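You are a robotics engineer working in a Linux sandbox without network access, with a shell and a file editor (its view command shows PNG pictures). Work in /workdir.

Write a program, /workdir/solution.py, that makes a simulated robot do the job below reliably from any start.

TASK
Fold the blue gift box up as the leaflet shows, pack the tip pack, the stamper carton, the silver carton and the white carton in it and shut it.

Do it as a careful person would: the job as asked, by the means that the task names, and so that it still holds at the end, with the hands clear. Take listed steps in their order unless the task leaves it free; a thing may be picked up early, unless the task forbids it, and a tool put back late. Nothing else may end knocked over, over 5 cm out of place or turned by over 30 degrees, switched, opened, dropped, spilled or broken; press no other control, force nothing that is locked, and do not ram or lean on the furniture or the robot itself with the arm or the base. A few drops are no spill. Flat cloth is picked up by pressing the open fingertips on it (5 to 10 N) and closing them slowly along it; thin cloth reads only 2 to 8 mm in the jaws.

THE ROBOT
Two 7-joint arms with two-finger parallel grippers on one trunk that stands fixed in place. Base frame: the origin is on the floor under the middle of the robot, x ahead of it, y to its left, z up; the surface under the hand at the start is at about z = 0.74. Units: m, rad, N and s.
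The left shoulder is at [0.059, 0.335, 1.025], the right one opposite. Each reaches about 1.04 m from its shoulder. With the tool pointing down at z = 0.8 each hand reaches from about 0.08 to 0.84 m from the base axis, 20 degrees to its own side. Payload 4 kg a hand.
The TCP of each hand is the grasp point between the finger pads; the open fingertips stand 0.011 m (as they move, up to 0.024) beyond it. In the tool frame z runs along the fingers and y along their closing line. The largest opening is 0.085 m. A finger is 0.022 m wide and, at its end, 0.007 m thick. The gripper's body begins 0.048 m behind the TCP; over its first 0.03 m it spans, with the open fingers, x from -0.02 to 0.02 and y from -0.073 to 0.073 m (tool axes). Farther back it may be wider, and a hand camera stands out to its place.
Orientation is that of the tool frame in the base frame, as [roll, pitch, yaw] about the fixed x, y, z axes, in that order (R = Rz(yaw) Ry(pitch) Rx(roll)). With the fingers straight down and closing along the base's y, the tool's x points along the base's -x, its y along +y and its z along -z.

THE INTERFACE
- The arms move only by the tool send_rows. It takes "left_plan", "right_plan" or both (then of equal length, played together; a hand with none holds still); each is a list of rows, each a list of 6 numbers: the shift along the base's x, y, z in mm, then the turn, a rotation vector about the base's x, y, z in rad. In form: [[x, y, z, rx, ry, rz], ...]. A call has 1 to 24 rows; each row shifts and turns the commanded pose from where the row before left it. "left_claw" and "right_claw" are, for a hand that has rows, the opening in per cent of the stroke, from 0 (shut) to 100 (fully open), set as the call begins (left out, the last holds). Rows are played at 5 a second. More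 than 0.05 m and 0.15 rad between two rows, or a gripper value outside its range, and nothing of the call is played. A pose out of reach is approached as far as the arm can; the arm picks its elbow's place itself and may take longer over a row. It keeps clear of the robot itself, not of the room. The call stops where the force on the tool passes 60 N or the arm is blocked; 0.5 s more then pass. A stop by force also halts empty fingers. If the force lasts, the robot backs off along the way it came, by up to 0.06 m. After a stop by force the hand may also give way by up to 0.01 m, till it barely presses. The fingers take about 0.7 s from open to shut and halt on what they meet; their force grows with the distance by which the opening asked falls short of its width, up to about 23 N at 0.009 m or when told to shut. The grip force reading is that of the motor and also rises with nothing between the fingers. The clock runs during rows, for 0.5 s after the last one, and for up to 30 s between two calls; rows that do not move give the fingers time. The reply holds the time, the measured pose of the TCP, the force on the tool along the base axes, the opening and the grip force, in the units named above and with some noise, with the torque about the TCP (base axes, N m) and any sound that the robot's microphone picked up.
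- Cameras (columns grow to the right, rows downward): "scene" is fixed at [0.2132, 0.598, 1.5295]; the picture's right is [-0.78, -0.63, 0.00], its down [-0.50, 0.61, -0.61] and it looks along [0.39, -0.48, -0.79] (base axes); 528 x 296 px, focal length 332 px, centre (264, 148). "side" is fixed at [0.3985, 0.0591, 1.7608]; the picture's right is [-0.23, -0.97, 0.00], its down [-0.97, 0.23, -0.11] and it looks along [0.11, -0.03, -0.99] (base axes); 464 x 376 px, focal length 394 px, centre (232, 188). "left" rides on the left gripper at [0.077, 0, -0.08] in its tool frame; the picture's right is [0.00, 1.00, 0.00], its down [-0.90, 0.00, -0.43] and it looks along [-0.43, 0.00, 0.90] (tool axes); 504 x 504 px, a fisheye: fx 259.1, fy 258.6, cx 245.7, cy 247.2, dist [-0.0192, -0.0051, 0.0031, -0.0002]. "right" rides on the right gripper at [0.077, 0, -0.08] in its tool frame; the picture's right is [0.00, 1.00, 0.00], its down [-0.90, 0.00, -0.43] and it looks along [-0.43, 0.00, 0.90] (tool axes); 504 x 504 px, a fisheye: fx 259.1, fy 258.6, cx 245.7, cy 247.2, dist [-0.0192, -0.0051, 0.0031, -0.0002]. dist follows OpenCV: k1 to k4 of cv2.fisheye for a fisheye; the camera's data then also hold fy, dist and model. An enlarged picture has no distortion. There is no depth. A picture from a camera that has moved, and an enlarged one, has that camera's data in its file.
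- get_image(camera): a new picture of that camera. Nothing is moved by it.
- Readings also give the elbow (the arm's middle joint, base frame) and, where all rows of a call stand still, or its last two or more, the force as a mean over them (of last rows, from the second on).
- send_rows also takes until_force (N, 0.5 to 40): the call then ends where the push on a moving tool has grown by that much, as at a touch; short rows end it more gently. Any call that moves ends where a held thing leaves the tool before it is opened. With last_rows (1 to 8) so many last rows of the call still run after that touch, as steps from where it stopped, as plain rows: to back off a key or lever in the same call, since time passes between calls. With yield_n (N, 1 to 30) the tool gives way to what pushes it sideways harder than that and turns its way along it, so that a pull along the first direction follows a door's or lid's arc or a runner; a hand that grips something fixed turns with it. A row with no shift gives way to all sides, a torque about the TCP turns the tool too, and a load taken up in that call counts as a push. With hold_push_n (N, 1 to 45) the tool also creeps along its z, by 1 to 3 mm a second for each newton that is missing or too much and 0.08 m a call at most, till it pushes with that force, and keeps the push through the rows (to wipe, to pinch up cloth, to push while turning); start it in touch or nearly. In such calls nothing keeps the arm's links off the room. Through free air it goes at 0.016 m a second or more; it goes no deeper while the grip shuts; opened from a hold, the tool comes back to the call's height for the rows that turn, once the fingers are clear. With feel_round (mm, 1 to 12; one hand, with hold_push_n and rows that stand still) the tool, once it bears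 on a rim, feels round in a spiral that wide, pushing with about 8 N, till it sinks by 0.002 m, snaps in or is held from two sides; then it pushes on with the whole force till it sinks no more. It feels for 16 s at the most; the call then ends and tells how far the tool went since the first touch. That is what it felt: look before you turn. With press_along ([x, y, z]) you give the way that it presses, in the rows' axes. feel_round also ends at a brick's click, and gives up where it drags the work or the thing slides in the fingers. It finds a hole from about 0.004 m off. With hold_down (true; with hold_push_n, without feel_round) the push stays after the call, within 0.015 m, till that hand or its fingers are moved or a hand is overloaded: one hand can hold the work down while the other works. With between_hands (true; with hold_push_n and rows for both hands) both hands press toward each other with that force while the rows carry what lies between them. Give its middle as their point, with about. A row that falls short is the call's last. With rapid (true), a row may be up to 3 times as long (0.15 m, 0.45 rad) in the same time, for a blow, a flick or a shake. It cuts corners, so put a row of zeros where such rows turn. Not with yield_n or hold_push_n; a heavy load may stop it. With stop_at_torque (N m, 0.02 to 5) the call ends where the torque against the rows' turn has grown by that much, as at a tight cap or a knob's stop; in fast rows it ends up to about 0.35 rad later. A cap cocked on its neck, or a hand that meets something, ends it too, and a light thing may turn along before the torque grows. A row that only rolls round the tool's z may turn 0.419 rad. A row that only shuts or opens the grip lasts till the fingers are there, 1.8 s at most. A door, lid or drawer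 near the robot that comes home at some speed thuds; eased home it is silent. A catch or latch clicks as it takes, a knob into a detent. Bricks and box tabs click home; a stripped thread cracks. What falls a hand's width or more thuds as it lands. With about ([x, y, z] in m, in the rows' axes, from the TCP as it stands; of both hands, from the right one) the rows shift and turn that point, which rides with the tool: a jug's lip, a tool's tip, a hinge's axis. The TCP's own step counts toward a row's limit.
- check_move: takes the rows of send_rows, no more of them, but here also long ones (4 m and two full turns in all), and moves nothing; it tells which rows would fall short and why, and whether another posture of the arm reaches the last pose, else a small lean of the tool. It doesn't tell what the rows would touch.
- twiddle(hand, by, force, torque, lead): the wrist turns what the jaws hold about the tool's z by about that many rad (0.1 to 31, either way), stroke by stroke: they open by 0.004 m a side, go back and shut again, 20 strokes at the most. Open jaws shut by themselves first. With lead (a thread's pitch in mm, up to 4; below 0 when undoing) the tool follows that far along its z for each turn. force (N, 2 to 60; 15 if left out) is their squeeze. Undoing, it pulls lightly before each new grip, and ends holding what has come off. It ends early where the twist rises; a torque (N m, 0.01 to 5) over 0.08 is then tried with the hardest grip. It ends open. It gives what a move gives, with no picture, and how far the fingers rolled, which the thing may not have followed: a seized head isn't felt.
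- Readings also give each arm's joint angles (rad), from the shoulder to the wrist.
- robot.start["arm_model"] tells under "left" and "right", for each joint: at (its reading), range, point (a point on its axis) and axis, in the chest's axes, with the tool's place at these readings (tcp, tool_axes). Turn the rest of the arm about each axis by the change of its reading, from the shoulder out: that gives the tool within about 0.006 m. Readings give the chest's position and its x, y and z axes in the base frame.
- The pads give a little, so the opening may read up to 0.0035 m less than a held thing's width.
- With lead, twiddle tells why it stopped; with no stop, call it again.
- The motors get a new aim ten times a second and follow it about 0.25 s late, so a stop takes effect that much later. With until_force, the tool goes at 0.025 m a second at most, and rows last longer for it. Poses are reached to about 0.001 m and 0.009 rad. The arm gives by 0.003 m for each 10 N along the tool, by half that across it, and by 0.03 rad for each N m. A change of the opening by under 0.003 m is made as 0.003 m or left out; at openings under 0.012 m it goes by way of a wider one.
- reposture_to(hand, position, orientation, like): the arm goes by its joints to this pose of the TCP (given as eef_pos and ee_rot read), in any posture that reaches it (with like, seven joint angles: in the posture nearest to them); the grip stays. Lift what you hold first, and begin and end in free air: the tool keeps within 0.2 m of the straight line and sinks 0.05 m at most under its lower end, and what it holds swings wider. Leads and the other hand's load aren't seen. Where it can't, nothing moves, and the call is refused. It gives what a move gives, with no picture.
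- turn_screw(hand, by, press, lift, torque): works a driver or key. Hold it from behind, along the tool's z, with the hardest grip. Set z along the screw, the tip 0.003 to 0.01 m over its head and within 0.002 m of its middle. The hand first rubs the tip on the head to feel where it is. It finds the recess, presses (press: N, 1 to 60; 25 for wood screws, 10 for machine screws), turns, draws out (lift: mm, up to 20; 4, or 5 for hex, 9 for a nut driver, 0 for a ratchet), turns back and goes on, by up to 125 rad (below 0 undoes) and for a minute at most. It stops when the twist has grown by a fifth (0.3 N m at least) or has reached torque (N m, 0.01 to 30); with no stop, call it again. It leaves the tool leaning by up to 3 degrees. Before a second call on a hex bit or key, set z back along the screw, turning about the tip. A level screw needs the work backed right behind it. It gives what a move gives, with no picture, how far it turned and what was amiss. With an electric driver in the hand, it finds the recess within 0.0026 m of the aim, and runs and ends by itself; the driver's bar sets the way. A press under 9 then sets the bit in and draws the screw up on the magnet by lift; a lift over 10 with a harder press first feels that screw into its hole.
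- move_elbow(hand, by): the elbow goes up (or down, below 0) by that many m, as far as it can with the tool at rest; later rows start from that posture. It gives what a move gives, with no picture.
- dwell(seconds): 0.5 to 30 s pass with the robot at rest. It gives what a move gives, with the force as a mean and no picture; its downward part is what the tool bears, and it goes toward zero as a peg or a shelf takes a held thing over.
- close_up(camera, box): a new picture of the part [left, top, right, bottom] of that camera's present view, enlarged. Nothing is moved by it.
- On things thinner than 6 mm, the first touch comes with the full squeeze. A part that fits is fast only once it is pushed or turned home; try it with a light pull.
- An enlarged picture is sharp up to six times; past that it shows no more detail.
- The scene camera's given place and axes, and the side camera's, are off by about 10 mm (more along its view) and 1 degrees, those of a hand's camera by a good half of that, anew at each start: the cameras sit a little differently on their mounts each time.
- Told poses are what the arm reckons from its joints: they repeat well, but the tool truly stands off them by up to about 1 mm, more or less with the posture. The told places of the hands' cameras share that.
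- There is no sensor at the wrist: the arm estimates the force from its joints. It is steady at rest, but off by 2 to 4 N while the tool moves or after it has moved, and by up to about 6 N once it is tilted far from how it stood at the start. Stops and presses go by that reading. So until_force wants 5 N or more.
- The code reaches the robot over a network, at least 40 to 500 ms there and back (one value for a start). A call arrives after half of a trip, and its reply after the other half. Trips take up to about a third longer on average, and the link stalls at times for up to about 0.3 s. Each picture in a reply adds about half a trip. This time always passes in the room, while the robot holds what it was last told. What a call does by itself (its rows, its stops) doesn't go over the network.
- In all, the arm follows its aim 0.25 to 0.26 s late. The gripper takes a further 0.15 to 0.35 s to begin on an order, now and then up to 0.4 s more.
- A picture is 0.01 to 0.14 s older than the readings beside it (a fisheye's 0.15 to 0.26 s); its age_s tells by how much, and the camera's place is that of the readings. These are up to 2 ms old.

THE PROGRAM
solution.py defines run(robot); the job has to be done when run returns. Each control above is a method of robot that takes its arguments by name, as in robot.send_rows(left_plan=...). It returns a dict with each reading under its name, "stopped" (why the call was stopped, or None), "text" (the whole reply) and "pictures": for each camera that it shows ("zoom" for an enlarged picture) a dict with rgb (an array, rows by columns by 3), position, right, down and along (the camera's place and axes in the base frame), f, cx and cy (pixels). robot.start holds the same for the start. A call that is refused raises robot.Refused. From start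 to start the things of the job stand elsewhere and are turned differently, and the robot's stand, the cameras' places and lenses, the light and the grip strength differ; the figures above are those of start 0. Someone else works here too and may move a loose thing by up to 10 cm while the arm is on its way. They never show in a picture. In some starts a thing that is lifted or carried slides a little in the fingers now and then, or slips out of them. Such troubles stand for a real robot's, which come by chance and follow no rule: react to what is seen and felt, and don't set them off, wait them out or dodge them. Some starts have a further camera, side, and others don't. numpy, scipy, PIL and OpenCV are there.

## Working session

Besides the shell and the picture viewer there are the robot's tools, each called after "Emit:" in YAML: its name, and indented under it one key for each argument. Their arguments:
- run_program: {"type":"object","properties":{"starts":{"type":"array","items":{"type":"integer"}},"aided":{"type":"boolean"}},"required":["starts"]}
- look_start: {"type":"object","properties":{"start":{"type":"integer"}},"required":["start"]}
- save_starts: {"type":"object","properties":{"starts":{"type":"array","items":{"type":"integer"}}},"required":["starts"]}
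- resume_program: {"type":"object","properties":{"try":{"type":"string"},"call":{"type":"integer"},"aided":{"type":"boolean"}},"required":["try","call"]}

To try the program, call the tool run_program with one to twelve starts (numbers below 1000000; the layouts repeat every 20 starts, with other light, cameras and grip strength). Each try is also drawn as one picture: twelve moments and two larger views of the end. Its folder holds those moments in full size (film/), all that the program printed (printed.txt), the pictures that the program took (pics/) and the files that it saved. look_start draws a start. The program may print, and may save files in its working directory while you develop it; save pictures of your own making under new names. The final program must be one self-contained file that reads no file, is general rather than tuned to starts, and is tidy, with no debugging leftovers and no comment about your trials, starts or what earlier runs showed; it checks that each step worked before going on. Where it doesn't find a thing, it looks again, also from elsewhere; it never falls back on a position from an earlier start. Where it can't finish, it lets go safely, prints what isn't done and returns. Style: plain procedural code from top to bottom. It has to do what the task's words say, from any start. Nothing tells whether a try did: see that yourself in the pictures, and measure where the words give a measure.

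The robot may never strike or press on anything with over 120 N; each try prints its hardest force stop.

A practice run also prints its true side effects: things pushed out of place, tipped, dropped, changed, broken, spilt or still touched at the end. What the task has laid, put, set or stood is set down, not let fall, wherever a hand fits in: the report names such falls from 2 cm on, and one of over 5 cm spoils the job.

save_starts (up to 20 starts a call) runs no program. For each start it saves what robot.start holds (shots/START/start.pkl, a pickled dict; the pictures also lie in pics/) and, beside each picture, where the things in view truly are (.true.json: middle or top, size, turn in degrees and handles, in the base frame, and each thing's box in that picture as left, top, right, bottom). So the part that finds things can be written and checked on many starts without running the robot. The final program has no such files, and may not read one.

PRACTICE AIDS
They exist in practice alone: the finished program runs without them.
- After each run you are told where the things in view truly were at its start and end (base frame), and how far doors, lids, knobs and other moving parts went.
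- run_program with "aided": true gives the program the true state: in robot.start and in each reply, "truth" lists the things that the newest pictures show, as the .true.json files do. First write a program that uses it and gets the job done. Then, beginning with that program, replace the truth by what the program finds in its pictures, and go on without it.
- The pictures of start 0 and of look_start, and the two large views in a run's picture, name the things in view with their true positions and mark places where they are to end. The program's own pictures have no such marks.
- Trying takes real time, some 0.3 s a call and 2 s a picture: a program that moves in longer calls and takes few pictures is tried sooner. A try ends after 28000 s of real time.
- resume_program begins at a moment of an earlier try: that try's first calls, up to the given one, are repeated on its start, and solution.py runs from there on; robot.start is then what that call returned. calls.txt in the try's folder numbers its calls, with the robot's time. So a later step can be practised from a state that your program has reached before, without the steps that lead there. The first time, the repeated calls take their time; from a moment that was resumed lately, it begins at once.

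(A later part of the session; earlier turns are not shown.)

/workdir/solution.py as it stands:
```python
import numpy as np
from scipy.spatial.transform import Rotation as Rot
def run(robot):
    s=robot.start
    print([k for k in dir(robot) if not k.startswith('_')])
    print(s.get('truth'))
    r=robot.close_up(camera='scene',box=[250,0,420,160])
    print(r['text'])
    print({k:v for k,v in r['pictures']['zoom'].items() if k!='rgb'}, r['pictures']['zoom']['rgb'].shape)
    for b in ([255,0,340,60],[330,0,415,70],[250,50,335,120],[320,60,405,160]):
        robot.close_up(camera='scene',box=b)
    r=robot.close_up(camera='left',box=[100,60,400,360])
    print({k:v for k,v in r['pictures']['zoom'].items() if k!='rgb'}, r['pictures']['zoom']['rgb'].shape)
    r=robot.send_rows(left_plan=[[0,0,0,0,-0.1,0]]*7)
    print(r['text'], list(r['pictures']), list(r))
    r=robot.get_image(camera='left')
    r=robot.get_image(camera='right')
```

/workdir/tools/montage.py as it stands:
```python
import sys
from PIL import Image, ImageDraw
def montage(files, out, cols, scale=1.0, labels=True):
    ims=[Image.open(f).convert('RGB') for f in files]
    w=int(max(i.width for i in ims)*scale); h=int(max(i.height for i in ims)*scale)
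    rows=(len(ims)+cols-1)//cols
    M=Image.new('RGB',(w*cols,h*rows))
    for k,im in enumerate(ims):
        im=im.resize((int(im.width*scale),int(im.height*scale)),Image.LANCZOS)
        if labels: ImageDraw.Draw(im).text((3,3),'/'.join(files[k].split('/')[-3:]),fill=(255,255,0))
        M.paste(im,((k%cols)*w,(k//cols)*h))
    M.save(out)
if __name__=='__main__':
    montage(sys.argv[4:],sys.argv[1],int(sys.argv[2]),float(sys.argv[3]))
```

Emit:
run_program:
  starts: [6]
  aided: true

```text
start 6: the program ran to its end; ended at 4 s after 9 calls; force stops 0; side effects: none; picture: runs/002_start6/film.png
truly, at the start (base frame, m): blue gift box middle [0.469, 0.144, 0.741], turned -29.0 degrees; tip pack middle [0.45, -0.114, 0.756], turned -100.0 degrees; blue gift box inside top [0.469, 0.146, 0.743], turned -29.0 degrees; stamper carton middle [0.522, -0.123, 0.76], turned -97.0 degrees; silver carton middle [0.589, -0.132, 0.759], turned -99.0 degrees; white carton middle [0.653, -0.14, 0.759], turned -98.0 degrees; cream parts board middle [0.554, -0.127, 0.744], turned -97.0 degrees; blue gift box left side middle [0.376, 0.195, 0.741], turned to -0.0 degrees (shut 90.0, open 0.0); blue gift box back wall middle [0.513, 0.224, 0.741], turned to -0.0 degrees (shut 90.0, open 0.0); blue gift box left back ear middle [0.42, 0.274, 0.741], turned to 0.0 degrees (shut 90.0, open 0.0); blue gift box front wall middle [0.425, 0.065, 0.741], turned to -0.0 degrees (shut 90.0, open 0.0); blue gift box left front ear middle [0.331, 0.114, 0.741], turned to -0.0 degrees (shut 90.0, open 0.0); blue gift box wall top middle [0.411, 0.041, 0.741], turned to -0.0 degrees (shut 90.0, open 0.0); blue gift box right side middle [0.561, 0.093, 0.741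], turned to -0.0 degrees (shut 90.0, open 0.0); blue gift box inner wall middle [0.398, 0.017, 0.741], turned to 0.0 degrees (shut 90.0, open 0.0); blue gift box right back ear middle [0.605, 0.172, 0.741], turned to 0.0 degrees (shut 90.0, open 0.0)
truly, at the end (base frame, m): blue gift box middle [0.469, 0.144, 0.741], turned -29.0 degrees; tip pack middle [0.45, -0.114, 0.756], turned -100.0 degrees; blue gift box inside top [0.469, 0.146, 0.743], turned -29.0 degrees; stamper carton middle [0.522, -0.123, 0.76], turned -97.0 degrees; silver carton middle [0.589, -0.132, 0.759], turned -99.0 degrees; white carton middle [0.653, -0.14, 0.759], turned -98.0 degrees; cream parts board middle [0.554, -0.127, 0.744], turned -97.0 degrees; blue gift box left side middle [0.376, 0.195, 0.741], turned to -0.0 degrees (shut 90.0, open 0.0); blue gift box back wall middle [0.513, 0.224, 0.741], turned to -0.0 degrees (shut 90.0, open 0.0); blue gift box left back ear middle [0.42, 0.274, 0.741], turned to 0.0 degrees (shut 90.0, open 0.0); blue gift box front wall middle [0.425, 0.065, 0.741], turned to -0.0 degrees (shut 90.0, open 0.0); blue gift box left front ear middle [0.331, 0.114, 0.741], turned to -0.0 degrees (shut 90.0, open 0.0); blue gift box wall top middle [0.411, 0.041, 0.741], turned to -0.0 degrees (shut 90.0, open 0.0); blue gift box right side middle [0.561, 0.093, 0.741], turned to -0.0 degrees (shut 90.0, open 0.0); blue gift box inner wall middle [0.398, 0.017, 0.741], turned to 0.0 degrees (shut 90.0, open 0.0); blue gift box right back ear middle [0.605, 0.172, 0.741], turned to 0.0 degrees (shut 90.0, open 0.0)
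truly, parts that move: blue gift box left side turns from 90 (shut) to 0 (open) degrees: -0 at the start, -0 to -0 on the way, -0 at the end; blue gift box back wall turns from 90 (shut) to 0 (open) degrees: -0 at the start, -0 to -0 on the way, -0 at the end; blue gift box left back ear turns from 90 (shut) to 0 (open) degrees: 0 at the start, 0 to 0 on the way, 0 at the end; blue gift box front wall turns from 90 (shut) to 0 (open) degrees: -0 at the start, -0 to -0 on the way, -0 at the end; blue gift box left front ear turns from 90 (shut) to 0 (open) degrees: -0 at the start, -0 to -0 on the way, -0 at the end; blue gift box wall top turns from 90 (shut) to 0 (open) degrees: -0 at the start, -0 to -0 on the way, -0 at the end; blue gift box right side turns from 90 (shut) to 0 (open) degrees: -0 at the start, -0 to -0 on the way, -0 at the end; blue gift box inner wall turns from 90 (shut) to 0 (open) degrees: 0 at the start, 0 to 0 on the way, 0 at the end
8, 0.0], 'pivot': [0.413, 0.044, 0.741], 'now': -0.0, 'shut_open': [90.0, 0.0]}, {'name': 'blue gift box right side', 'centre': [0.561, 0.093, 0.741], 'moves': 'turns', 'axis': [-0.48, -0.88, 0.0], 'pivot': [0.54, 0.105, 0.741], 'now': -0.0, 'shut_open': [90.0, 0.0]}, {'name': 'blue gift box inner wall', 'centre': [0.398, 0.017, 0.741], 'handles': [[0.391, 0.004, 0.741]], 'moves': 'turns', 'axis': [-0.88, 0.48, 0.0], 'pivot': [0.41, 0.038, 0.741], 'now': 0.0, 'shut_open': [90.0, 0.0]}, {'name': 'blue gift box right back ear', 'centre': [0.605, 0.172, 0.741], 'handles': [[0.611, 0.192, 0.741]], 'moves': 'turns', 'axis': [0.88, -0.48, 0.0], 'pivot': [0.592, 0.148, 0.741], 'now': 0.0, 'shut_open': [90.0, 0.0]}]
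1.85 times; it has an f, cx and cy of its own
{'position': array([ 0.0277, -0.3367,  1.4416]), 'right': array([ 0.6691, -0.7432,  0.    ]), 'down': array([-0.4888, -0.4401, -0.7533]), 'along': array([ 0.5598,  0.504 , -0.6577]), 'f': 752.3, 'cx': 132.7, 'cy': 273.8, 'age_s': 0.052} (296, 528, 3)
{'position': array([0.3499, 0.1708, 1.1374]), 'right': array([1.e-03, 1.e+00, 3.e-04]), 'down': array([ 0.903 , -0.001 ,  0.4298]), 'along': array([ 4.298e-01, -1.000e-04, -9.030e-01]), 'f': 291.5, 'cx': 241.5, 'cy': 331.5, 'age_s': 0.233} (504, 504, 3)
time_s: 3.2
left_eef_pos: [0.4266, 0.1715, 1.0573]
left_ee_rot: [-3.138, 0.698, -3.138]
left_wrist_force: [1.3, -0.7, -1.4]
left_wrist_torque: [0.2, -0.05, 0.12]
left_finger_gap: 0.0851
left_grasp_force: 0.1
left_joint angles: [-0.038, -0.126, -0.686, 2.155, 0.609, 0.599, 2.047]
left_elbow: [0.0029, 0.335, 1.4419]
right_eef_pos: [0.4841, -0.2474, 1.0177]
right_ee_rot: [-3.142, 0.002, 3.141]
right_wrist_force: [-0.1, -0.1, 0.2]
right_wrist_torque: [-0.01, 0.01, -0.07]
right_finger_gap: 0.0851
right_grasp_force: 0.0
right_joint angles: [-0.454, 0.497, -1.002, 1.541, 0.428, 1.335, 2.55]
right_elbow: [0.2329, -0.424, 1.397]
left joints allow a turn about the tool's z of: [1.047, -4.712]
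chest position: [-0.0001, 0.0, 1.0247]
chest axes: [[1.0, 0.0, 0.0], [0.0, 1.0, 0.0], [0.0, 0.0, 1.0]] [] ['stopped', 'text', 'time_s', 'left_eef_pos', 'left_ee_rot', 'left_wrist_force', 'left_wrist_torque', 'left_finger_gap', 'left_grasp_force', 'left_joint angles', 'left_elbow', 'right_eef_pos', 'right_ee_rot', 'right_wrist_force', 'right_wrist_torque', 'right_finger_gap', 'right_grasp_force', 'right_joint angles', 'right_elbow', "left joints allow a turn about the tool's z of", 'chest position', 'chest axes', 'truth', 'pictures']
```

```bash
cd /workdir; ls -R runs/002_start6; cat runs/002_start6/calls.txt; head -c 1500 runs/002_start6/printed.txt; python3 tools/montage.py view/a.png 3 1.2 runs/002_start6/pics/*.png
```

```text
runs/002_start6:
calls.txt
film
film.png
pics
printed.txt
solution.py

runs/002_start6/film:
00_0s.png
01_0s.png
02_0s.png
03_0s.png
04_0s.png
05_0s.png
06_4s.png
07_4s.png
08_4s.png
09_4s.png
10_4s.png
11_4s.png

runs/002_start6/pics:
000_left.json
000_left.png
000_right.json
000_right.png
000_scene.json
000_scene.png
000_side.json
000_side.png
001_zoom.json
001_zoom.png
002_zoom.json
002_zoom.png
003_zoom.json
003_zoom.png
004_zoom.json
004_zoom.png
005_zoom.json
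005_zoom.png
006_zoom.json
006_zoom.png
008_left.json
008_left.png
009_right.json
009_right.png
1 0.2 s close_up
2 0.3 s close_up
3 0.5 s close_up
4 0.7 s close_up
5 0.9 s close_up
6 1.1 s close_up
7 3.2 s send_rows
8 3.3 s get_image
9 3.5 s get_image
['Refused', 'start']
[{'name': 'blue gift box', 'centre': [0.469, 0.144, 0.741], 'size': [0.163, 0.133, 0.003], 'yaw': -29.0, 'tilt': 0, 'foot_top_z': [0.74, 0.743]}, {'name': 'tip pack', 'centre': [0.45, -0.114, 0.756], 'size': [0.07, 0.04, 0.017], 'yaw': -100.0, 'tilt': 0, 'foot_top_z': [0.748, 0.765]}, {'name': 'blue gift box inside', 'top': [0.469, 0.146, 0.743], 'size': [0.136, 0.096], 'yaw': -29.0}, {'name': 'stamper carton', 'centre': [0.522, -0.123, 0.76], 'size': [0.052, 0.034, 0.024], 'yaw': -97.0, 'tilt': 0, 'foot_top_z': [0.748, 0.772]}, {'name': 'silver carton', 'centre': [0.589, -0.132, 0.759], 'size': [0.062, 0.023, 0.022], 'yaw': -99.0, 'tilt': 0, 'foot_top_z': [0.748, 0.77]}, {'name': 'white carton', 'centre': [0.653, -0.14, 0.759], 'size': [0.062, 0.023, 0.022], 'yaw': -98.0, 'tilt': 0, 'foot_top_z': [0.748, 0.77]}, {'name': 'cream parts board', 'centre': [0.554, -0.127, 0.744], 'size': [0.12, 0.28, 0.008], 'yaw': -97.0, 'tilt': 0, 'foot_top_z': [0.74, 0.748]}, {'name': 'blue gift box left side', 'centre': [0.376, 0.195, 0.741], 'moves': 'turns', 'axis': [0.48, 0.88, 0.0], 'pivot': [0.397, 0.184, 0.741], 'now': -0.0, 'shut_open': [90.0, 0.0]}, {'name': 'blue gift box back wall', 'centre': [0.513, 0.224, 0.741], 'moves': 'turns', 'axis': [0.88, -0.48, 0.0], 'pivot': [0.501, 0.203, 0.741], 'now': -0.0, 'shut_open': [90.0, 0.0]}, {'name': 'blue gift box left back ear', 'centre': [0.42, 0.274, 0.741], 'handles': [[0.438, 0.288, 0.741]], 'moves': 'turns', 'axis':
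```

View /workdir/view/a.png

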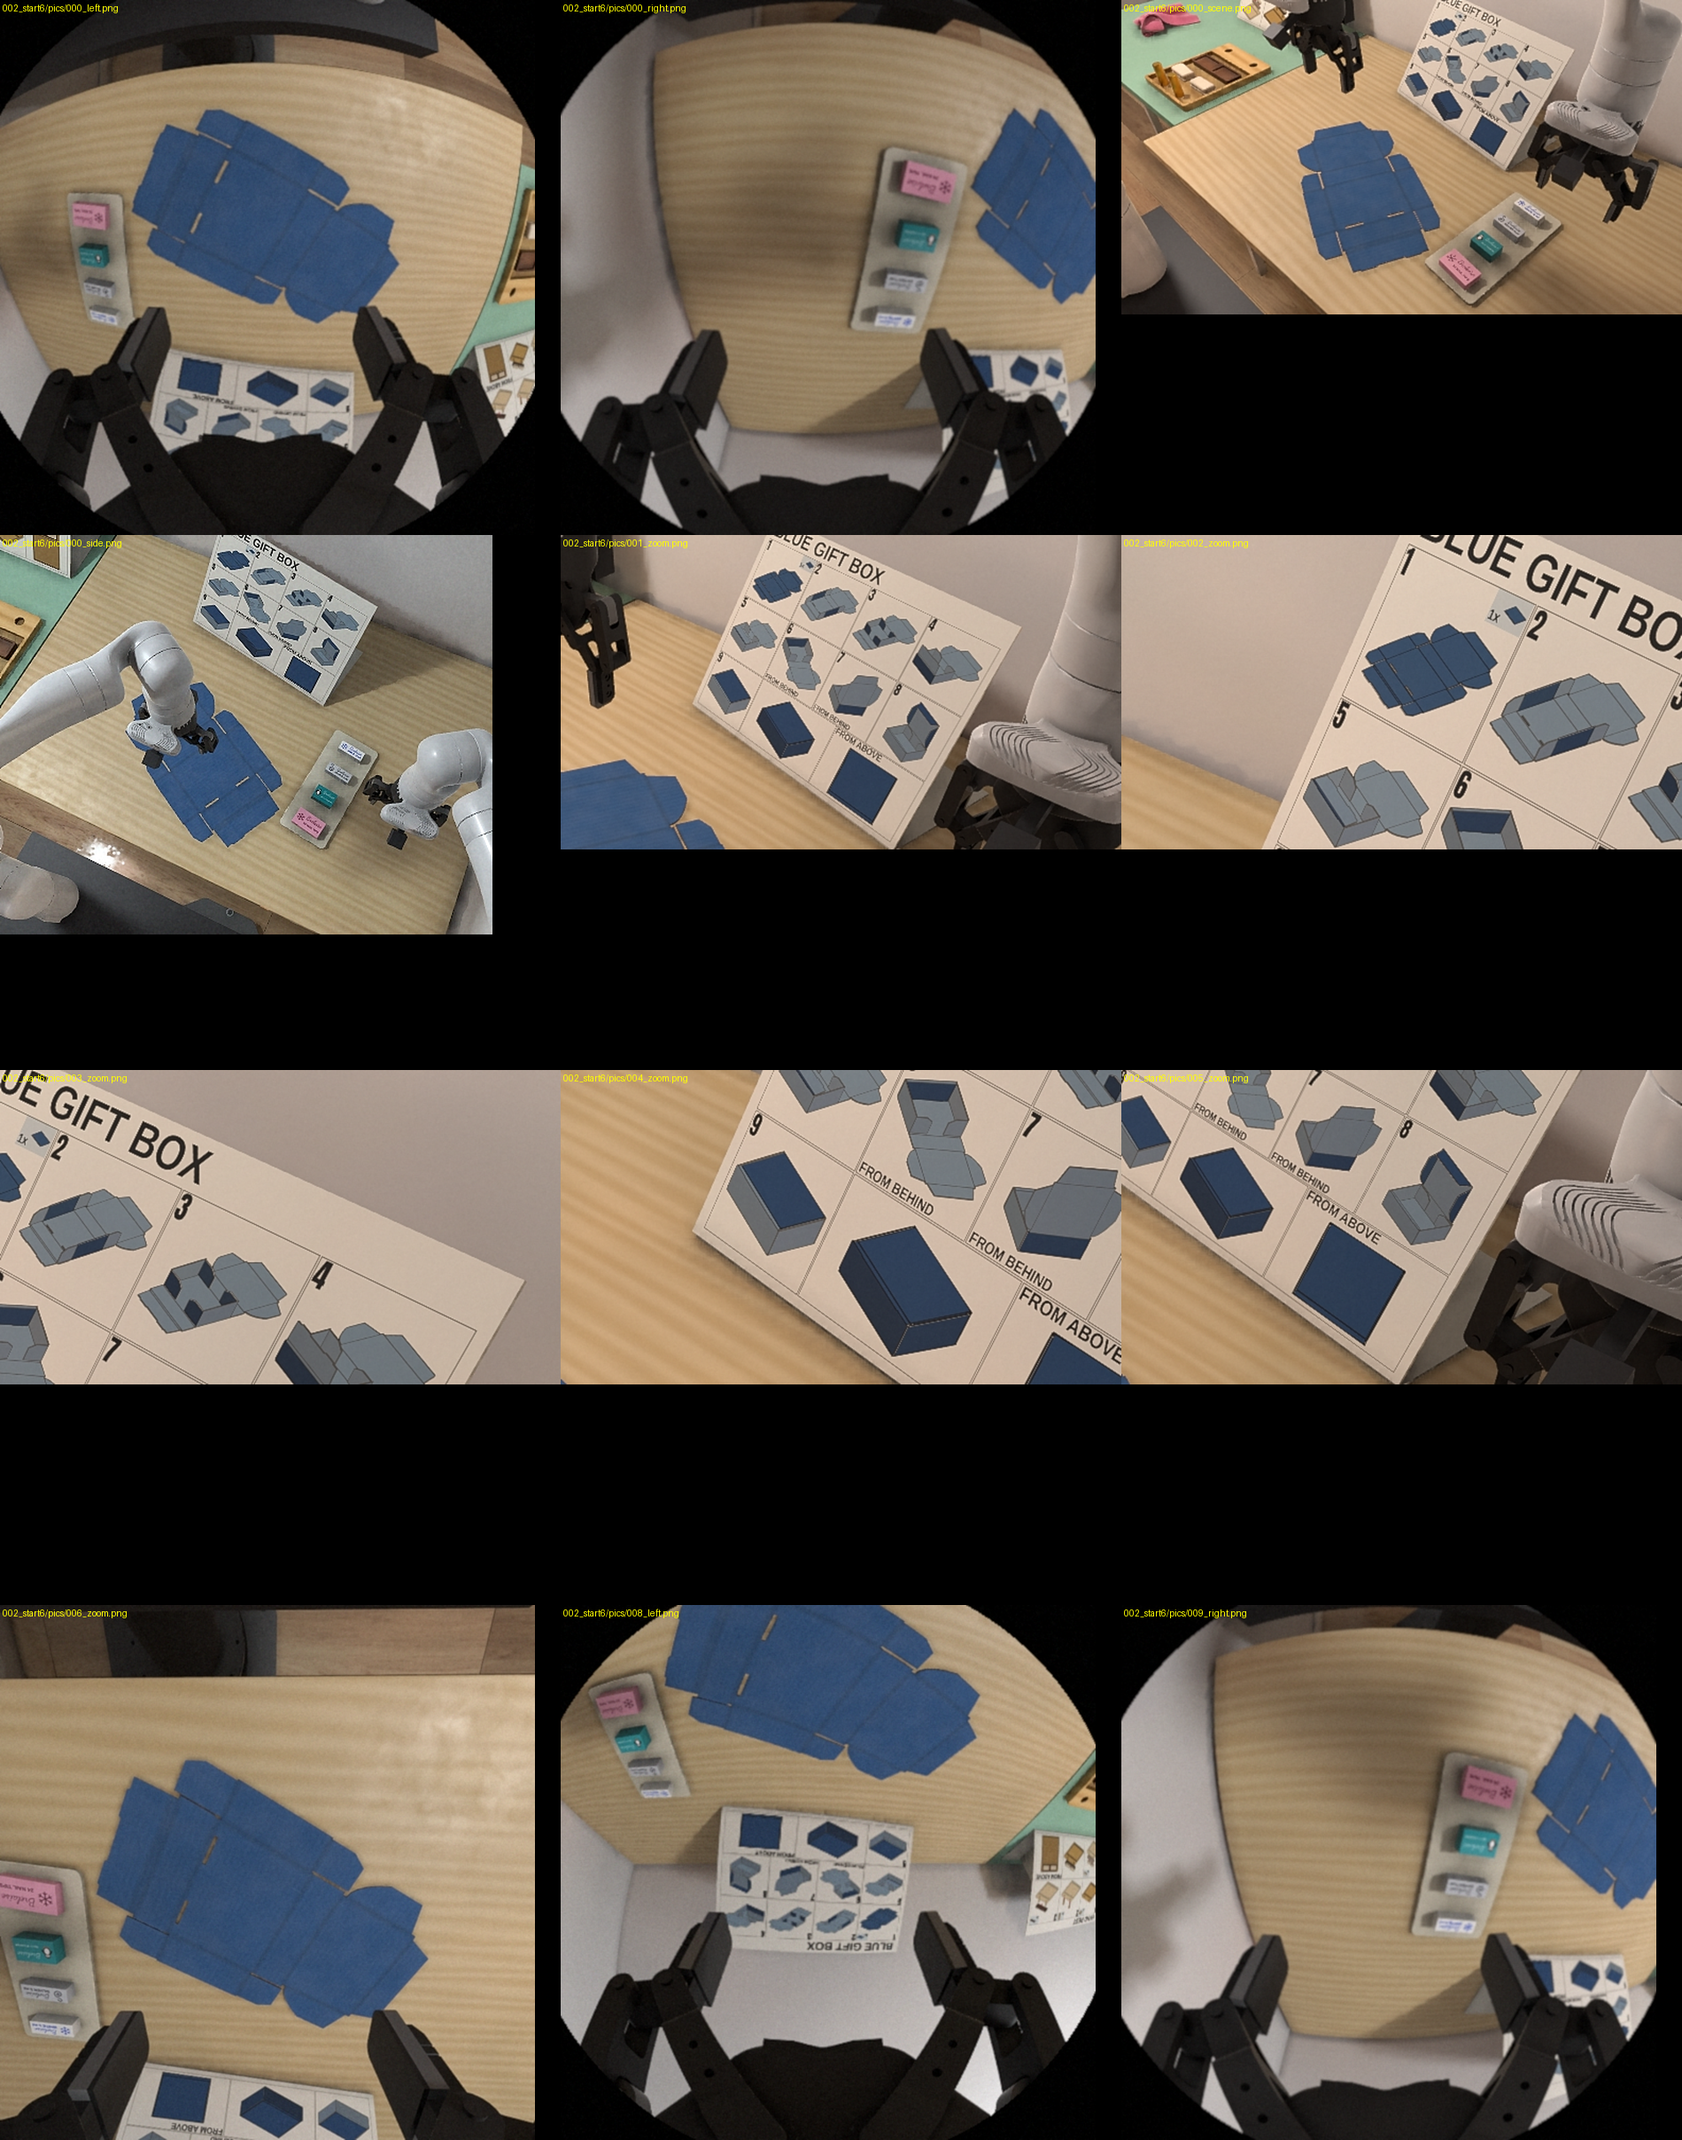

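```bash
cd /workdir; mkdir -p dev; cat > dev/lib0.py <<'E'
import numpy as np, cv2, pickle
from scipy.spatial.transform import Rotation as Rot
np.set_printoptions(precision=4,suppress=True,linewidth=200)
S={}
def init(robot):
    S['robot']=robot; S['r']=robot.start
    for h in ('left','right'): S[h]=meas(h)
def meas(h):
    r=S['r']; return np.array(r[h+'_eef_pos']), Rot.from_euler('xyz',r[h+'_ee_rot']).as_matrix()
def Rz(a): return Rot.from_rotvec([0,0,a]).as_matrix()
def Rv(v): return Rot.from_rotvec(v).as_matrix()
DOWN=np.diag([-1.,1,-1])
def rows_to(p0,R0,p1,R1,step=0.045,astep=0.14,n=None):
    d=np.array(p1)-p0; w=Rot.from_matrix(R1@R0.T).as_rotvec()
    if n is None: n=max(1,int(np.ceil(np.linalg.norm(d)/step)),int(np.ceil(np.linalg.norm(w)/astep)))
    return [list(d/n*1000)+list(w/n)]*n
def move(h,p,R=None,claw=None,step=0.045,astep=0.14,**kw):
    p0,R0=S[h]
    if R is None: R=R0
    rows=rows_to(p0,R0,p,R,step,astep)
    while rows:
        a={h+'_plan':[[float(x) for x in r] for r in rows[:24]]}
        if claw is not None: a[h+'_claw']=claw
        S['r']=S['robot'].send_rows(**a,**kw); rows=rows[24:]
        if S['r']['stopped']:
            print('stopped',S['r']['stopped']); S[h]=meas(h); return S['r']
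    S[h]=(np.array(p,float),R)
    return S['r']
E
cat > dev/e1.py <<'E'
def run(robot):
    init(robot)
    # leaflet with right-way-up close views
    move('left',[0.62,0.03,0.95],Rv([0,-0.75,0])@DOWN)
    r=robot.get_image(camera='left')
    for b in ([110,130,390,410],):
        robot.close_up(camera='left',box=b)
    for j in range(3):
        for i in range(3):
            robot.close_up(camera='left',box=[130+i*70,130+j*70,230+i*70,230+j*70])
    # blank from above
    c=np.array([0.469,0.144,0]); a=np.radians(-29); 
    Rb=Rz(a)
    Rl=Rv([0,0.445,0])@DOWN
    for (u,v) in ((0,0.05),):
        cam=c+Rb@[u,v,0]+[0,0,1.05]
        move('left',cam-Rb@Rl@[0.077,0,-0.08],Rb@Rl)
        robot.dwell(seconds=0.6)
        robot.get_image(camera='left')
        for j in range(2):
            for i in range(4):
                robot.close_up(camera='left',box=[40+i*100,130+j*110,160+i*100,250+j*110])
E
cat dev/lib0.py dev/e1.py > solution.py
```

```text
(no output)
```

Emit:
run_program:
  starts: [6]

```text
start 6: the program ran to its end; ended at 10 s after 23 calls; force stops 0; side effects: none; picture: runs/003_start6/film.png
truly, at the start (base frame, m): blue gift box middle [0.469, 0.144, 0.741], turned -29.0 degrees; tip pack middle [0.45, -0.114, 0.756], turned -100.0 degrees; blue gift box inside top [0.469, 0.146, 0.743], turned -29.0 degrees; stamper carton middle [0.522, -0.123, 0.76], turned -97.0 degrees; silver carton middle [0.589, -0.132, 0.759], turned -99.0 degrees; white carton middle [0.653, -0.14, 0.759], turned -98.0 degrees; cream parts board middle [0.554, -0.127, 0.744], turned -97.0 degrees; blue gift box left side middle [0.376, 0.195, 0.741], turned to -0.0 degrees (shut 90.0, open 0.0); blue gift box back wall middle [0.513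, 0.224, 0.741], turned to -0.0 degrees (shut 90.0, open 0.0); blue gift box left back ear middle [0.42, 0.274, 0.741], turned to 0.0 degrees (shut 90.0, open 0.0); blue gift box front wall middle [0.425, 0.065, 0.741], turned to -0.0 degrees (shut 90.0, open 0.0); blue gift box left front ear middle [0.331, 0.114, 0.741], turned to -0.0 degrees (shut 90.0, open 0.0); blue gift box wall top middle [0.411, 0.041, 0.741], turned to -0.0 degrees (shut 90.0, open 0.0); blue gift box right side middle [0.561, 0.093, 0.741], turned to -0.0 degrees (shut 90.0, open 0.0); blue gift box inner wall middle [0.398, 0.017, 0.741], turned to 0.0 degrees (shut 90.0, open 0.0); blue gift box right back ear middle [0.605, 0.172, 0.741], turned to 0.0 degrees (shut 90.0, open 0.0)
truly, at the end (base frame, m): blue gift box middle [0.469, 0.144, 0.741], turned -29.0 degrees; tip pack middle [0.45, -0.114, 0.756], turned -100.0 degrees; blue gift box inside top [0.469, 0.146, 0.743], turned -29.0 degrees; stamper carton middle [0.522, -0.123, 0.76], turned -97.0 degrees; silver carton middle [0.589, -0.132, 0.759], turned -99.0 degrees; white carton middle [0.653, -0.14, 0.759], turned -98.0 degrees; blue gift box back wall middle [0.513, 0.224, 0.741], turned to -0.0 degrees (shut 90.0, open 0.0); blue gift box right back ear middle [0.605, 0.172, 0.741], turned to 0.0 degrees (shut 90.0, open 0.0); blue gift box right side middle [0.561, 0.093, 0.741], turned to -0.0 degrees (shut 90.0, open 0.0); blue gift box lid middle [0.554, 0.299, 0.741], turned to -0.0 degrees (shut 90.0, open 0.0); blue gift box right lid wing middle [0.638, 0.255, 0.741], turned to 0.0 degrees (shut 90.0, open 0.0); blue gift box front wall middle [0.425, 0.065, 0.741], turned to -0.0 degrees (shut 90.0, open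 0.0); blue gift box left back ear middle [0.42, 0.274, 0.741], turned to 0.0 degrees (shut 90.0, open 0.0); blue gift box left side middle [0.376, 0.195, 0.741], turned to -0.0 degrees (shut 90.0, open 0.0); blue gift box right front ear middle [0.516, 0.012, 0.741], turned to -0.0 degrees (shut 90.0, open 0.0); blue gift box wall top middle [0.411, 0.041, 0.741], turned to -0.0 degrees (shut 90.0, open 0.0)
truly, parts that move: blue gift box left side turns from 90 (shut) to 0 (open) degrees: -0 at the start, -0 to -0 on the way, -0 at the end; blue gift box back wall turns from 90 (shut) to 0 (open) degrees: -0 at the start, -0 to -0 on the way, -0 at the end; blue gift box left back ear turns from 90 (shut) to 0 (open) degrees: 0 at the start, 0 to 0 on the way, 0 at the end; blue gift box front wall turns from 90 (shut) to 0 (open) degrees: -0 at the start, -0 to -0 on the way, -0 at the end; blue gift box left front ear turns from 90 (shut) to 0 (open) degrees: -0 at the start, -0 to -0 on the way, -0 at the end; blue gift box wall top turns from 90 (shut) to 0 (open) degrees: -0 at the start, -0 to -0 on the way, -0 at the end; blue gift box right side turns from 90 (shut) to 0 (open) degrees: -0 at the start, -0 to -0 on the way, -0 at the end; blue gift box inner wall turns from 90 (shut) to 0 (open) degrees: 0 at the start, 0 to 0 on the way, 0 at the end
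```

```bash
cd /workdir; ls runs/003_start6/pics | grep png | tr '\n' ' '; cat > tools/cam.py <<'E'
import numpy as np, cv2, json
def load(f):
    d=json.load(open(f.replace('.png','.json')))
    d={k:(np.array(v) if isinstance(v,list) else v) for k,v in d.items()}
    d['rgb']=cv2.imread(f)[:,:,::-1].copy()
    return d
def project(pic,P):
    d=np.asarray(P,float)-pic['position']
    x,y,z=d@pic['right'],d@pic['down'],d@pic['along']
    if pic.get('model')=='fisheye':
        r=np.hypot(x,y)+1e-12; t=np.arctan2(r,z); k=pic['dist']
        s=t*(1+k[0]*t**2+k[1]*t**4+k[2]*t**6+k[3]*t**8)/r
        return np.stack([pic['cx']+pic['f']*x*s,pic['cy']+pic['fy']*y*s],-1)
    return np.stack([pic['cx']+pic['f']*x/z,pic['cy']+pic['f']*y/z],-1)
def warp(pic,o,ex,ey,us,vs):
    U,V=np.meshgrid(us,vs)
    P=np.array(o)+U[...,None]*np.array(ex)+V[...,None]*np.array(ey)
    q=project(pic,P).astype(np.float32)
    im=cv2.remap(pic['rgb'],q[...,0]-0.5,q[...,1]-0.5,cv2.INTER_LINEAR)
    h,w=pic['rgb'].shape[:2]
    ok=(q[...,0]>2)&(q[...,0]<w-2)&(q[...,1]>2)&(q[...,1]<h-2)
    return im,ok
E
python3 - <<'E'
import sys; sys.path.insert(0,'tools')
from cam import *
import glob
fs=sorted(glob.glob('runs/003_start6/pics/0*_zoom.png'))
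print(fs)
pics=[load(f) for f in fs]
# leaflet : common view
p0=pics[0]
o=p0['position']+p0['along']; 
us=np.linspace(0.62,-0.45,1300); vs=np.linspace(0.62,-0.45,1300)
out,ok=warp(p0,o,p0['right'],p0['down'],us,vs)
for p in pics[1:10]:
    im,ok=warp(p,o,p0['right'],p0['down'],us,vs); out[ok]=im[ok]
cv2.imwrite('view/leaf.png',out[:,:,::-1])
a=np.radians(-29)
ex=np.array([np.cos(a),np.sin(a),0]); ey=np.array([-np.sin(a),np.cos(a),0])
us=np.arange(-0.19,0.30,0.00025); vs=np.arange(-0.15,0.15,0.00025)
out,_=warp(load(sorted(glob.glob('runs/003_start6/pics/0*_left.png'))[-1]),[0.469,0.144,0.743],ey,ex,us,vs)
for p in pics[10:]:
    im,ok=warp(p,[0.469,0.144,0.743],ey,ex,us,vs); out[ok]=im[ok]
cv2.imwrite('view/blank.png',out[:,:,::-1])
E
```

```text
000_left.png 000_right.png 000_scene.png 000_side.png 002_left.png 003_zoom.png 004_zoom.png 005_zoom.png 006_zoom.png 007_zoom.png 008_zoom.png 009_zoom.png 010_zoom.png 011_zoom.png 012_zoom.png 016_left.png 017_zoom.png 018_zoom.png 019_zoom.png 020_zoom.png 021_zoom.png 022_zoom.png 023_zoom.png 024_zoom.png ['runs/003_start6/pics/003_zoom.png', 'runs/003_start6/pics/004_zoom.png', 'runs/003_start6/pics/005_zoom.png', 'runs/003_start6/pics/006_zoom.png', 'runs/003_start6/pics/007_zoom.png', 'runs/003_start6/pics/008_zoom.png', 'runs/003_start6/pics/009_zoom.png', 'runs/003_start6/pics/010_zoom.png', 'runs/003_start6/pics/011_zoom.png', 'runs/003_start6/pics/012_zoom.png', 'runs/003_start6/pics/017_zoom.png', 'runs/003_start6/pics/018_zoom.png', 'runs/003_start6/pics/019_zoom.png', 'runs/003_start6/pics/020_zoom.png', 'runs/003_start6/pics/021_zoom.png', 'runs/003_start6/pics/022_zoom.png', 'runs/003_start6/pics/023_zoom.png', 'runs/003_start6/pics/024_zoom.png']
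```

View /workdir/view/leaf.png

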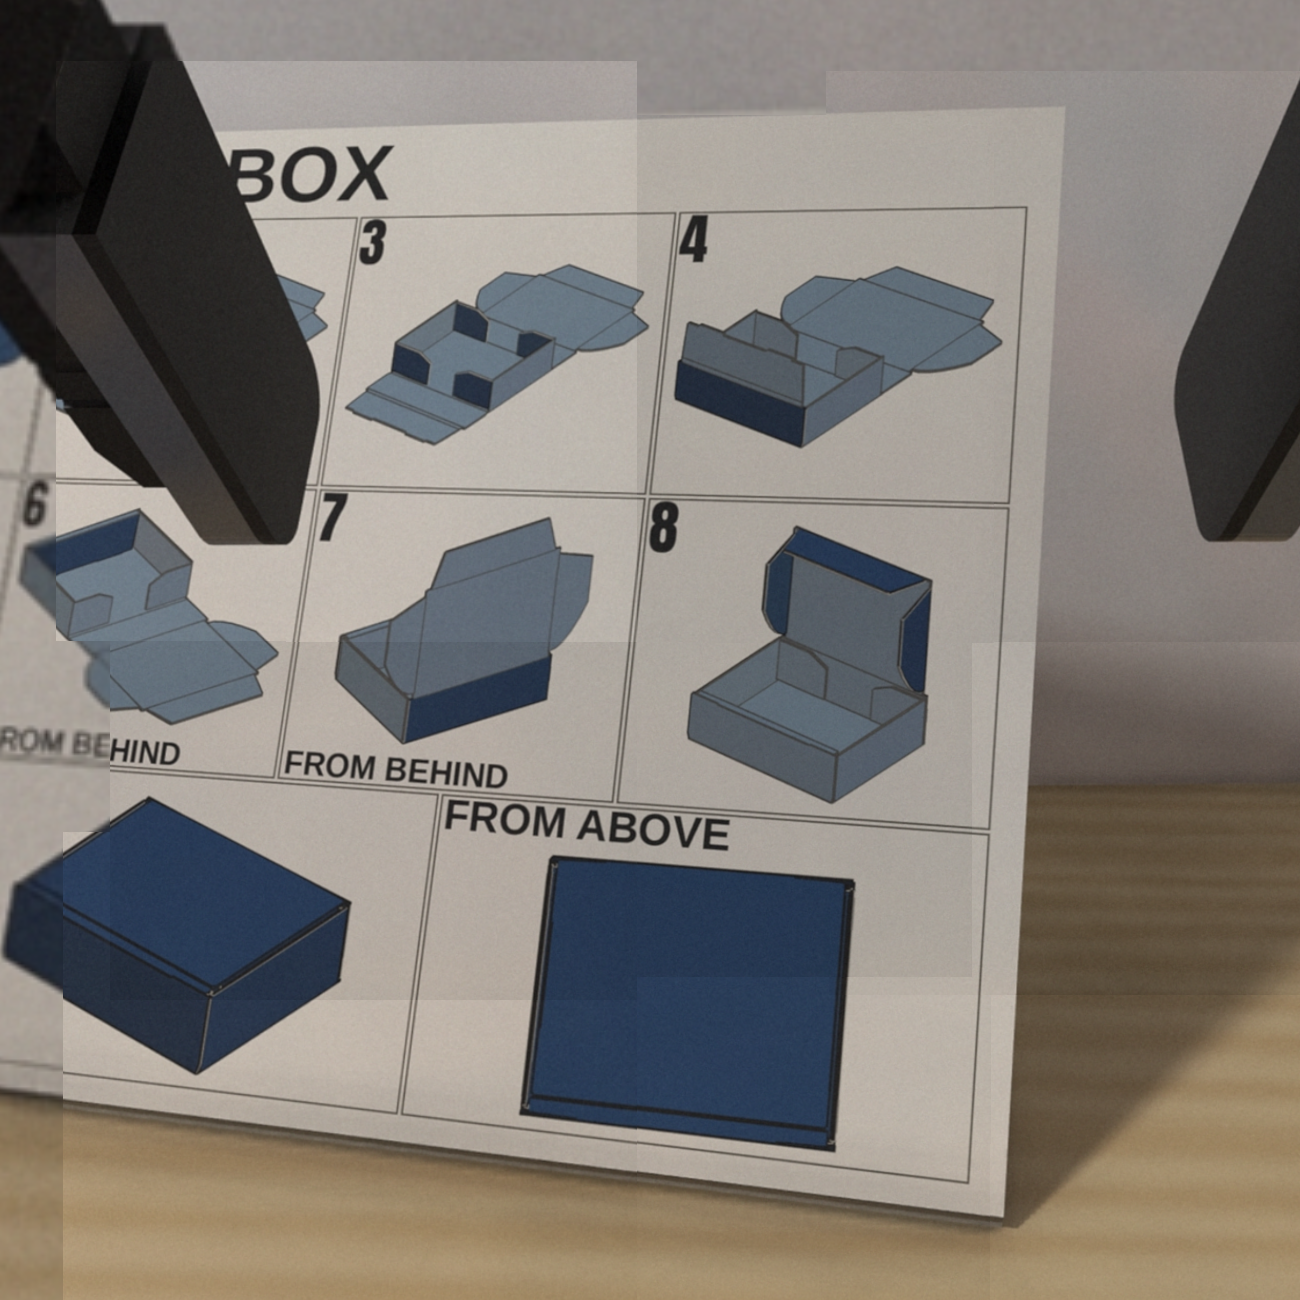

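View /workdir/view/blank.png

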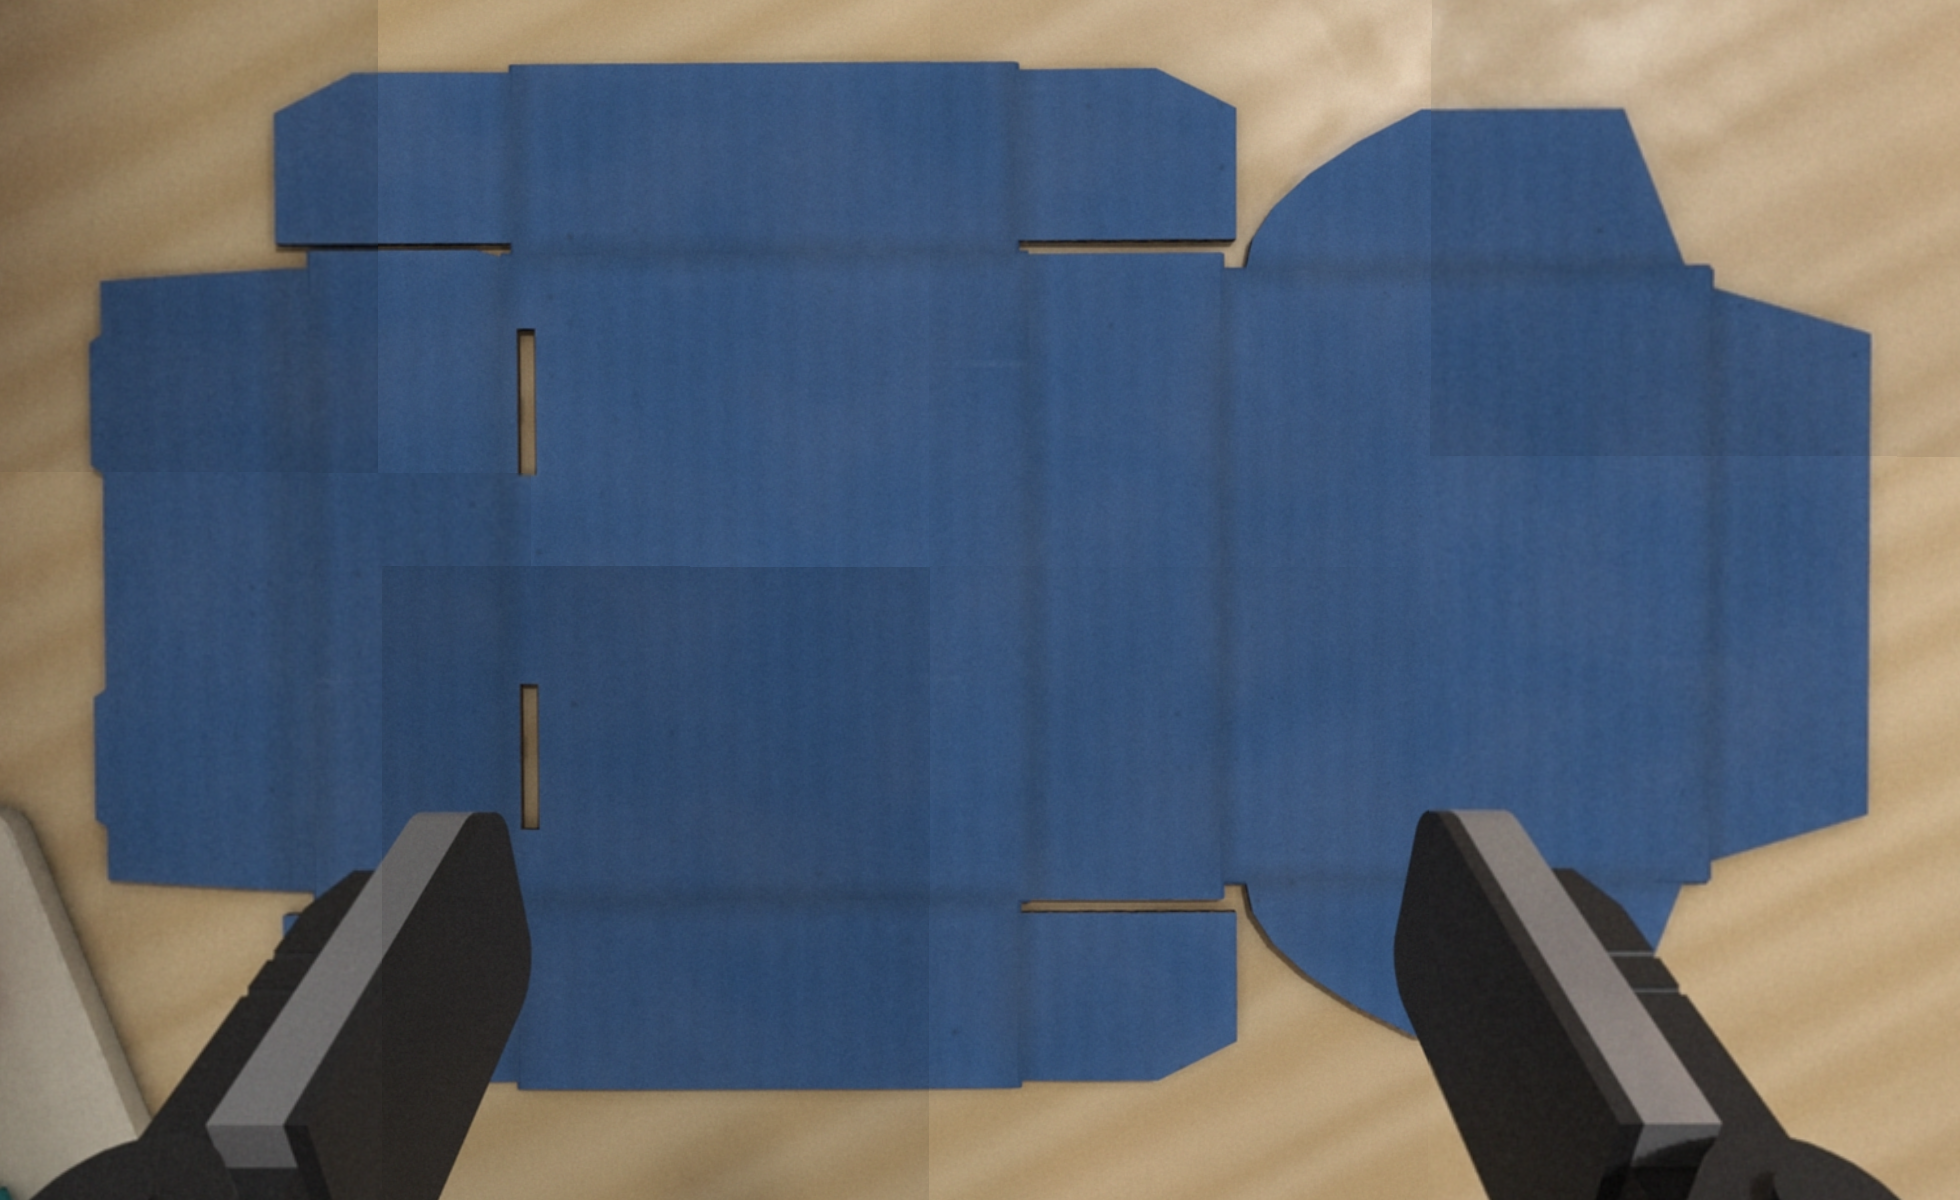

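```bash
cd /workdir; python3 - <<'E'
import json,pickle,glob,numpy as np,collections,sys,cv2
sys.path.insert(0,'tools')
from cam import *
acc=collections.defaultdict(list)
tiles=[]
for s in range(20):
    th={}
    for f in glob.glob(f'shots/{s}/pics/*.true.json'):
        for t in json.load(open(f))['things']: th[t['name']]=t
    b=th['blue gift box']; c=np.array(b['centre'])
    # refine yaw from far parts
    a=np.radians(b['yaw'])
    far=[t for n,t in th.items() if n in('blue gift box lid','blue gift box lid flap','blue gift box back wall','blue gift box tuck flap')]
    if 'blue gift box lid' in th:
        d=np.array(th['blue gift box lid']['centre'])-c; a=np.arctan2(d[1],d[0])-np.pi/2
    R=np.array([[np.cos(a),np.sin(a),0],[-np.sin(a),np.cos(a),0],[0,0,1]])
    for n,t in th.items():
        if 'pivot' in t: acc[n].append(np.r_[R@(t['centre']-c),R@(t['pivot']-c),R@t['axis'],R@(t['handles'][0]-c) if 'handles' in t else [0,0,0]]*1000)
        elif 'blue' in n and n!='blue gift box': acc[n].append(np.r_[R@(t['top']-c)]*1000)
    d=pickle.load(open(f'shots/{s}/start.pkl','rb'))
    us=np.arange(0.75,-0.75,-0.004); vs=np.arange(1.2,0.1,-0.004)
    im,ok=warp(d['pictures']['side'],[0,0,0.74],[0,1,0],[1,0,0],us,vs)
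    im2,ok2=warp(d['pictures']['scene'],[0,0,0.74],[0,1,0],[1,0,0],us,vs)
    im[~ok]=im2[~ok]*ok2[~ok][:,None]
    for x in np.arange(0.2,1.2,0.2): cv2.line(im,(0,int((1.2-x)/.004)),(400,int((1.2-x)/.004)),(255,0,0),1)
    for y in np.arange(-0.6,0.7,0.2): cv2.line(im,(int((.75-y)/.004),0),(int((.75-y)/.004),400),(255,0,0) if abs(y)>.01 else (0,255,0),1)
    cv2.putText(im,str(s),(5,20),0,0.7,(255,255,0),2)
    tiles.append(im)
np.set_printoptions(precision=1,suppress=True,linewidth=200)
for n,v in acc.items(): print(n,len(v),np.mean(v,0))
M=np.vstack([np.hstack(tiles[i*5:i*5+5]) for i in range(4)])
cv2.imwrite('view/a.png',M[:,:,::-1])
E
```

```text
blue gift box inside 20 [-0.2  1.8  2. ]
blue gift box back wall 20 [ -0.1  90.8   0.   -0.   66.6   0.  999.2  -1.    0.    0.    0.    0. ]
blue gift box left back ear 16 [-105.5   90.2    0.  -106.2   63.4    0.   998.9   -1.7    0.   -95.9  110.8    0. ]
blue gift box left side 19 [-105.7   -0.1    0.   -81.5   -0.     0.     1.2  999.2    0.     0.     0.     0. ]
blue gift box right back ear 18 [105.3  90.3   0.  106.2  63.1   0.  999.2  -0.6   0.  101.1 110.7   0. ]
blue gift box right side 19 [ 105.6    0.1    0.    81.5   -0.     0.    -0.8 -999.3    0.     0.     0.     0. ]
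blue gift box lid 13 [  0.  176.3   0.   -0.1 114.5   0.  998.7  -1.9   0.    0.    0.    0. ]
blue gift box front wall 17 [  -0.2  -90.8    0.    -0.2  -66.6    0.  -999.3    1.3    0.     0.     0.     0. ]
blue gift box left lid wing 9 [ -95.   179.1    0.   -77.   176.2    0.     1.7  999.1    0.  -109.1  190.2    0. ]
blue gift box right lid wing 12 [  94.8  179.1    0.    76.8  176.3    0.    -0.7 -999.5    0.   108.8  190.5    0. ]
blue gift box wall top 13 [  -0.2 -118.3    0.    -0.3 -114.7    0.  -999.1    0.6    0.     0.     0.     0. ]
blue gift box left front ear 9 [-105.8  -92.4    0.  -106.5  -63.     0.  -998.5    1.8    0.   -96.1 -115.     0. ]
blue gift box lid flap 3 [ -0.3 257.5   0.   -0.6 237.7   0.  998.5   1.    0.   -0.6 269.3   0. ]
blue gift box right front ear 9 [ 105.4  -92.4    0.   106.   -63.2    0.  -999.     0.6    0.   101.2 -114.9    0. ]
blue gift box inner wall 9 [  -0.2 -145.2    0.    -0.2 -121.2    0.  -999.6   -0.4    0.    -0.2 -160.7    0. ]
```

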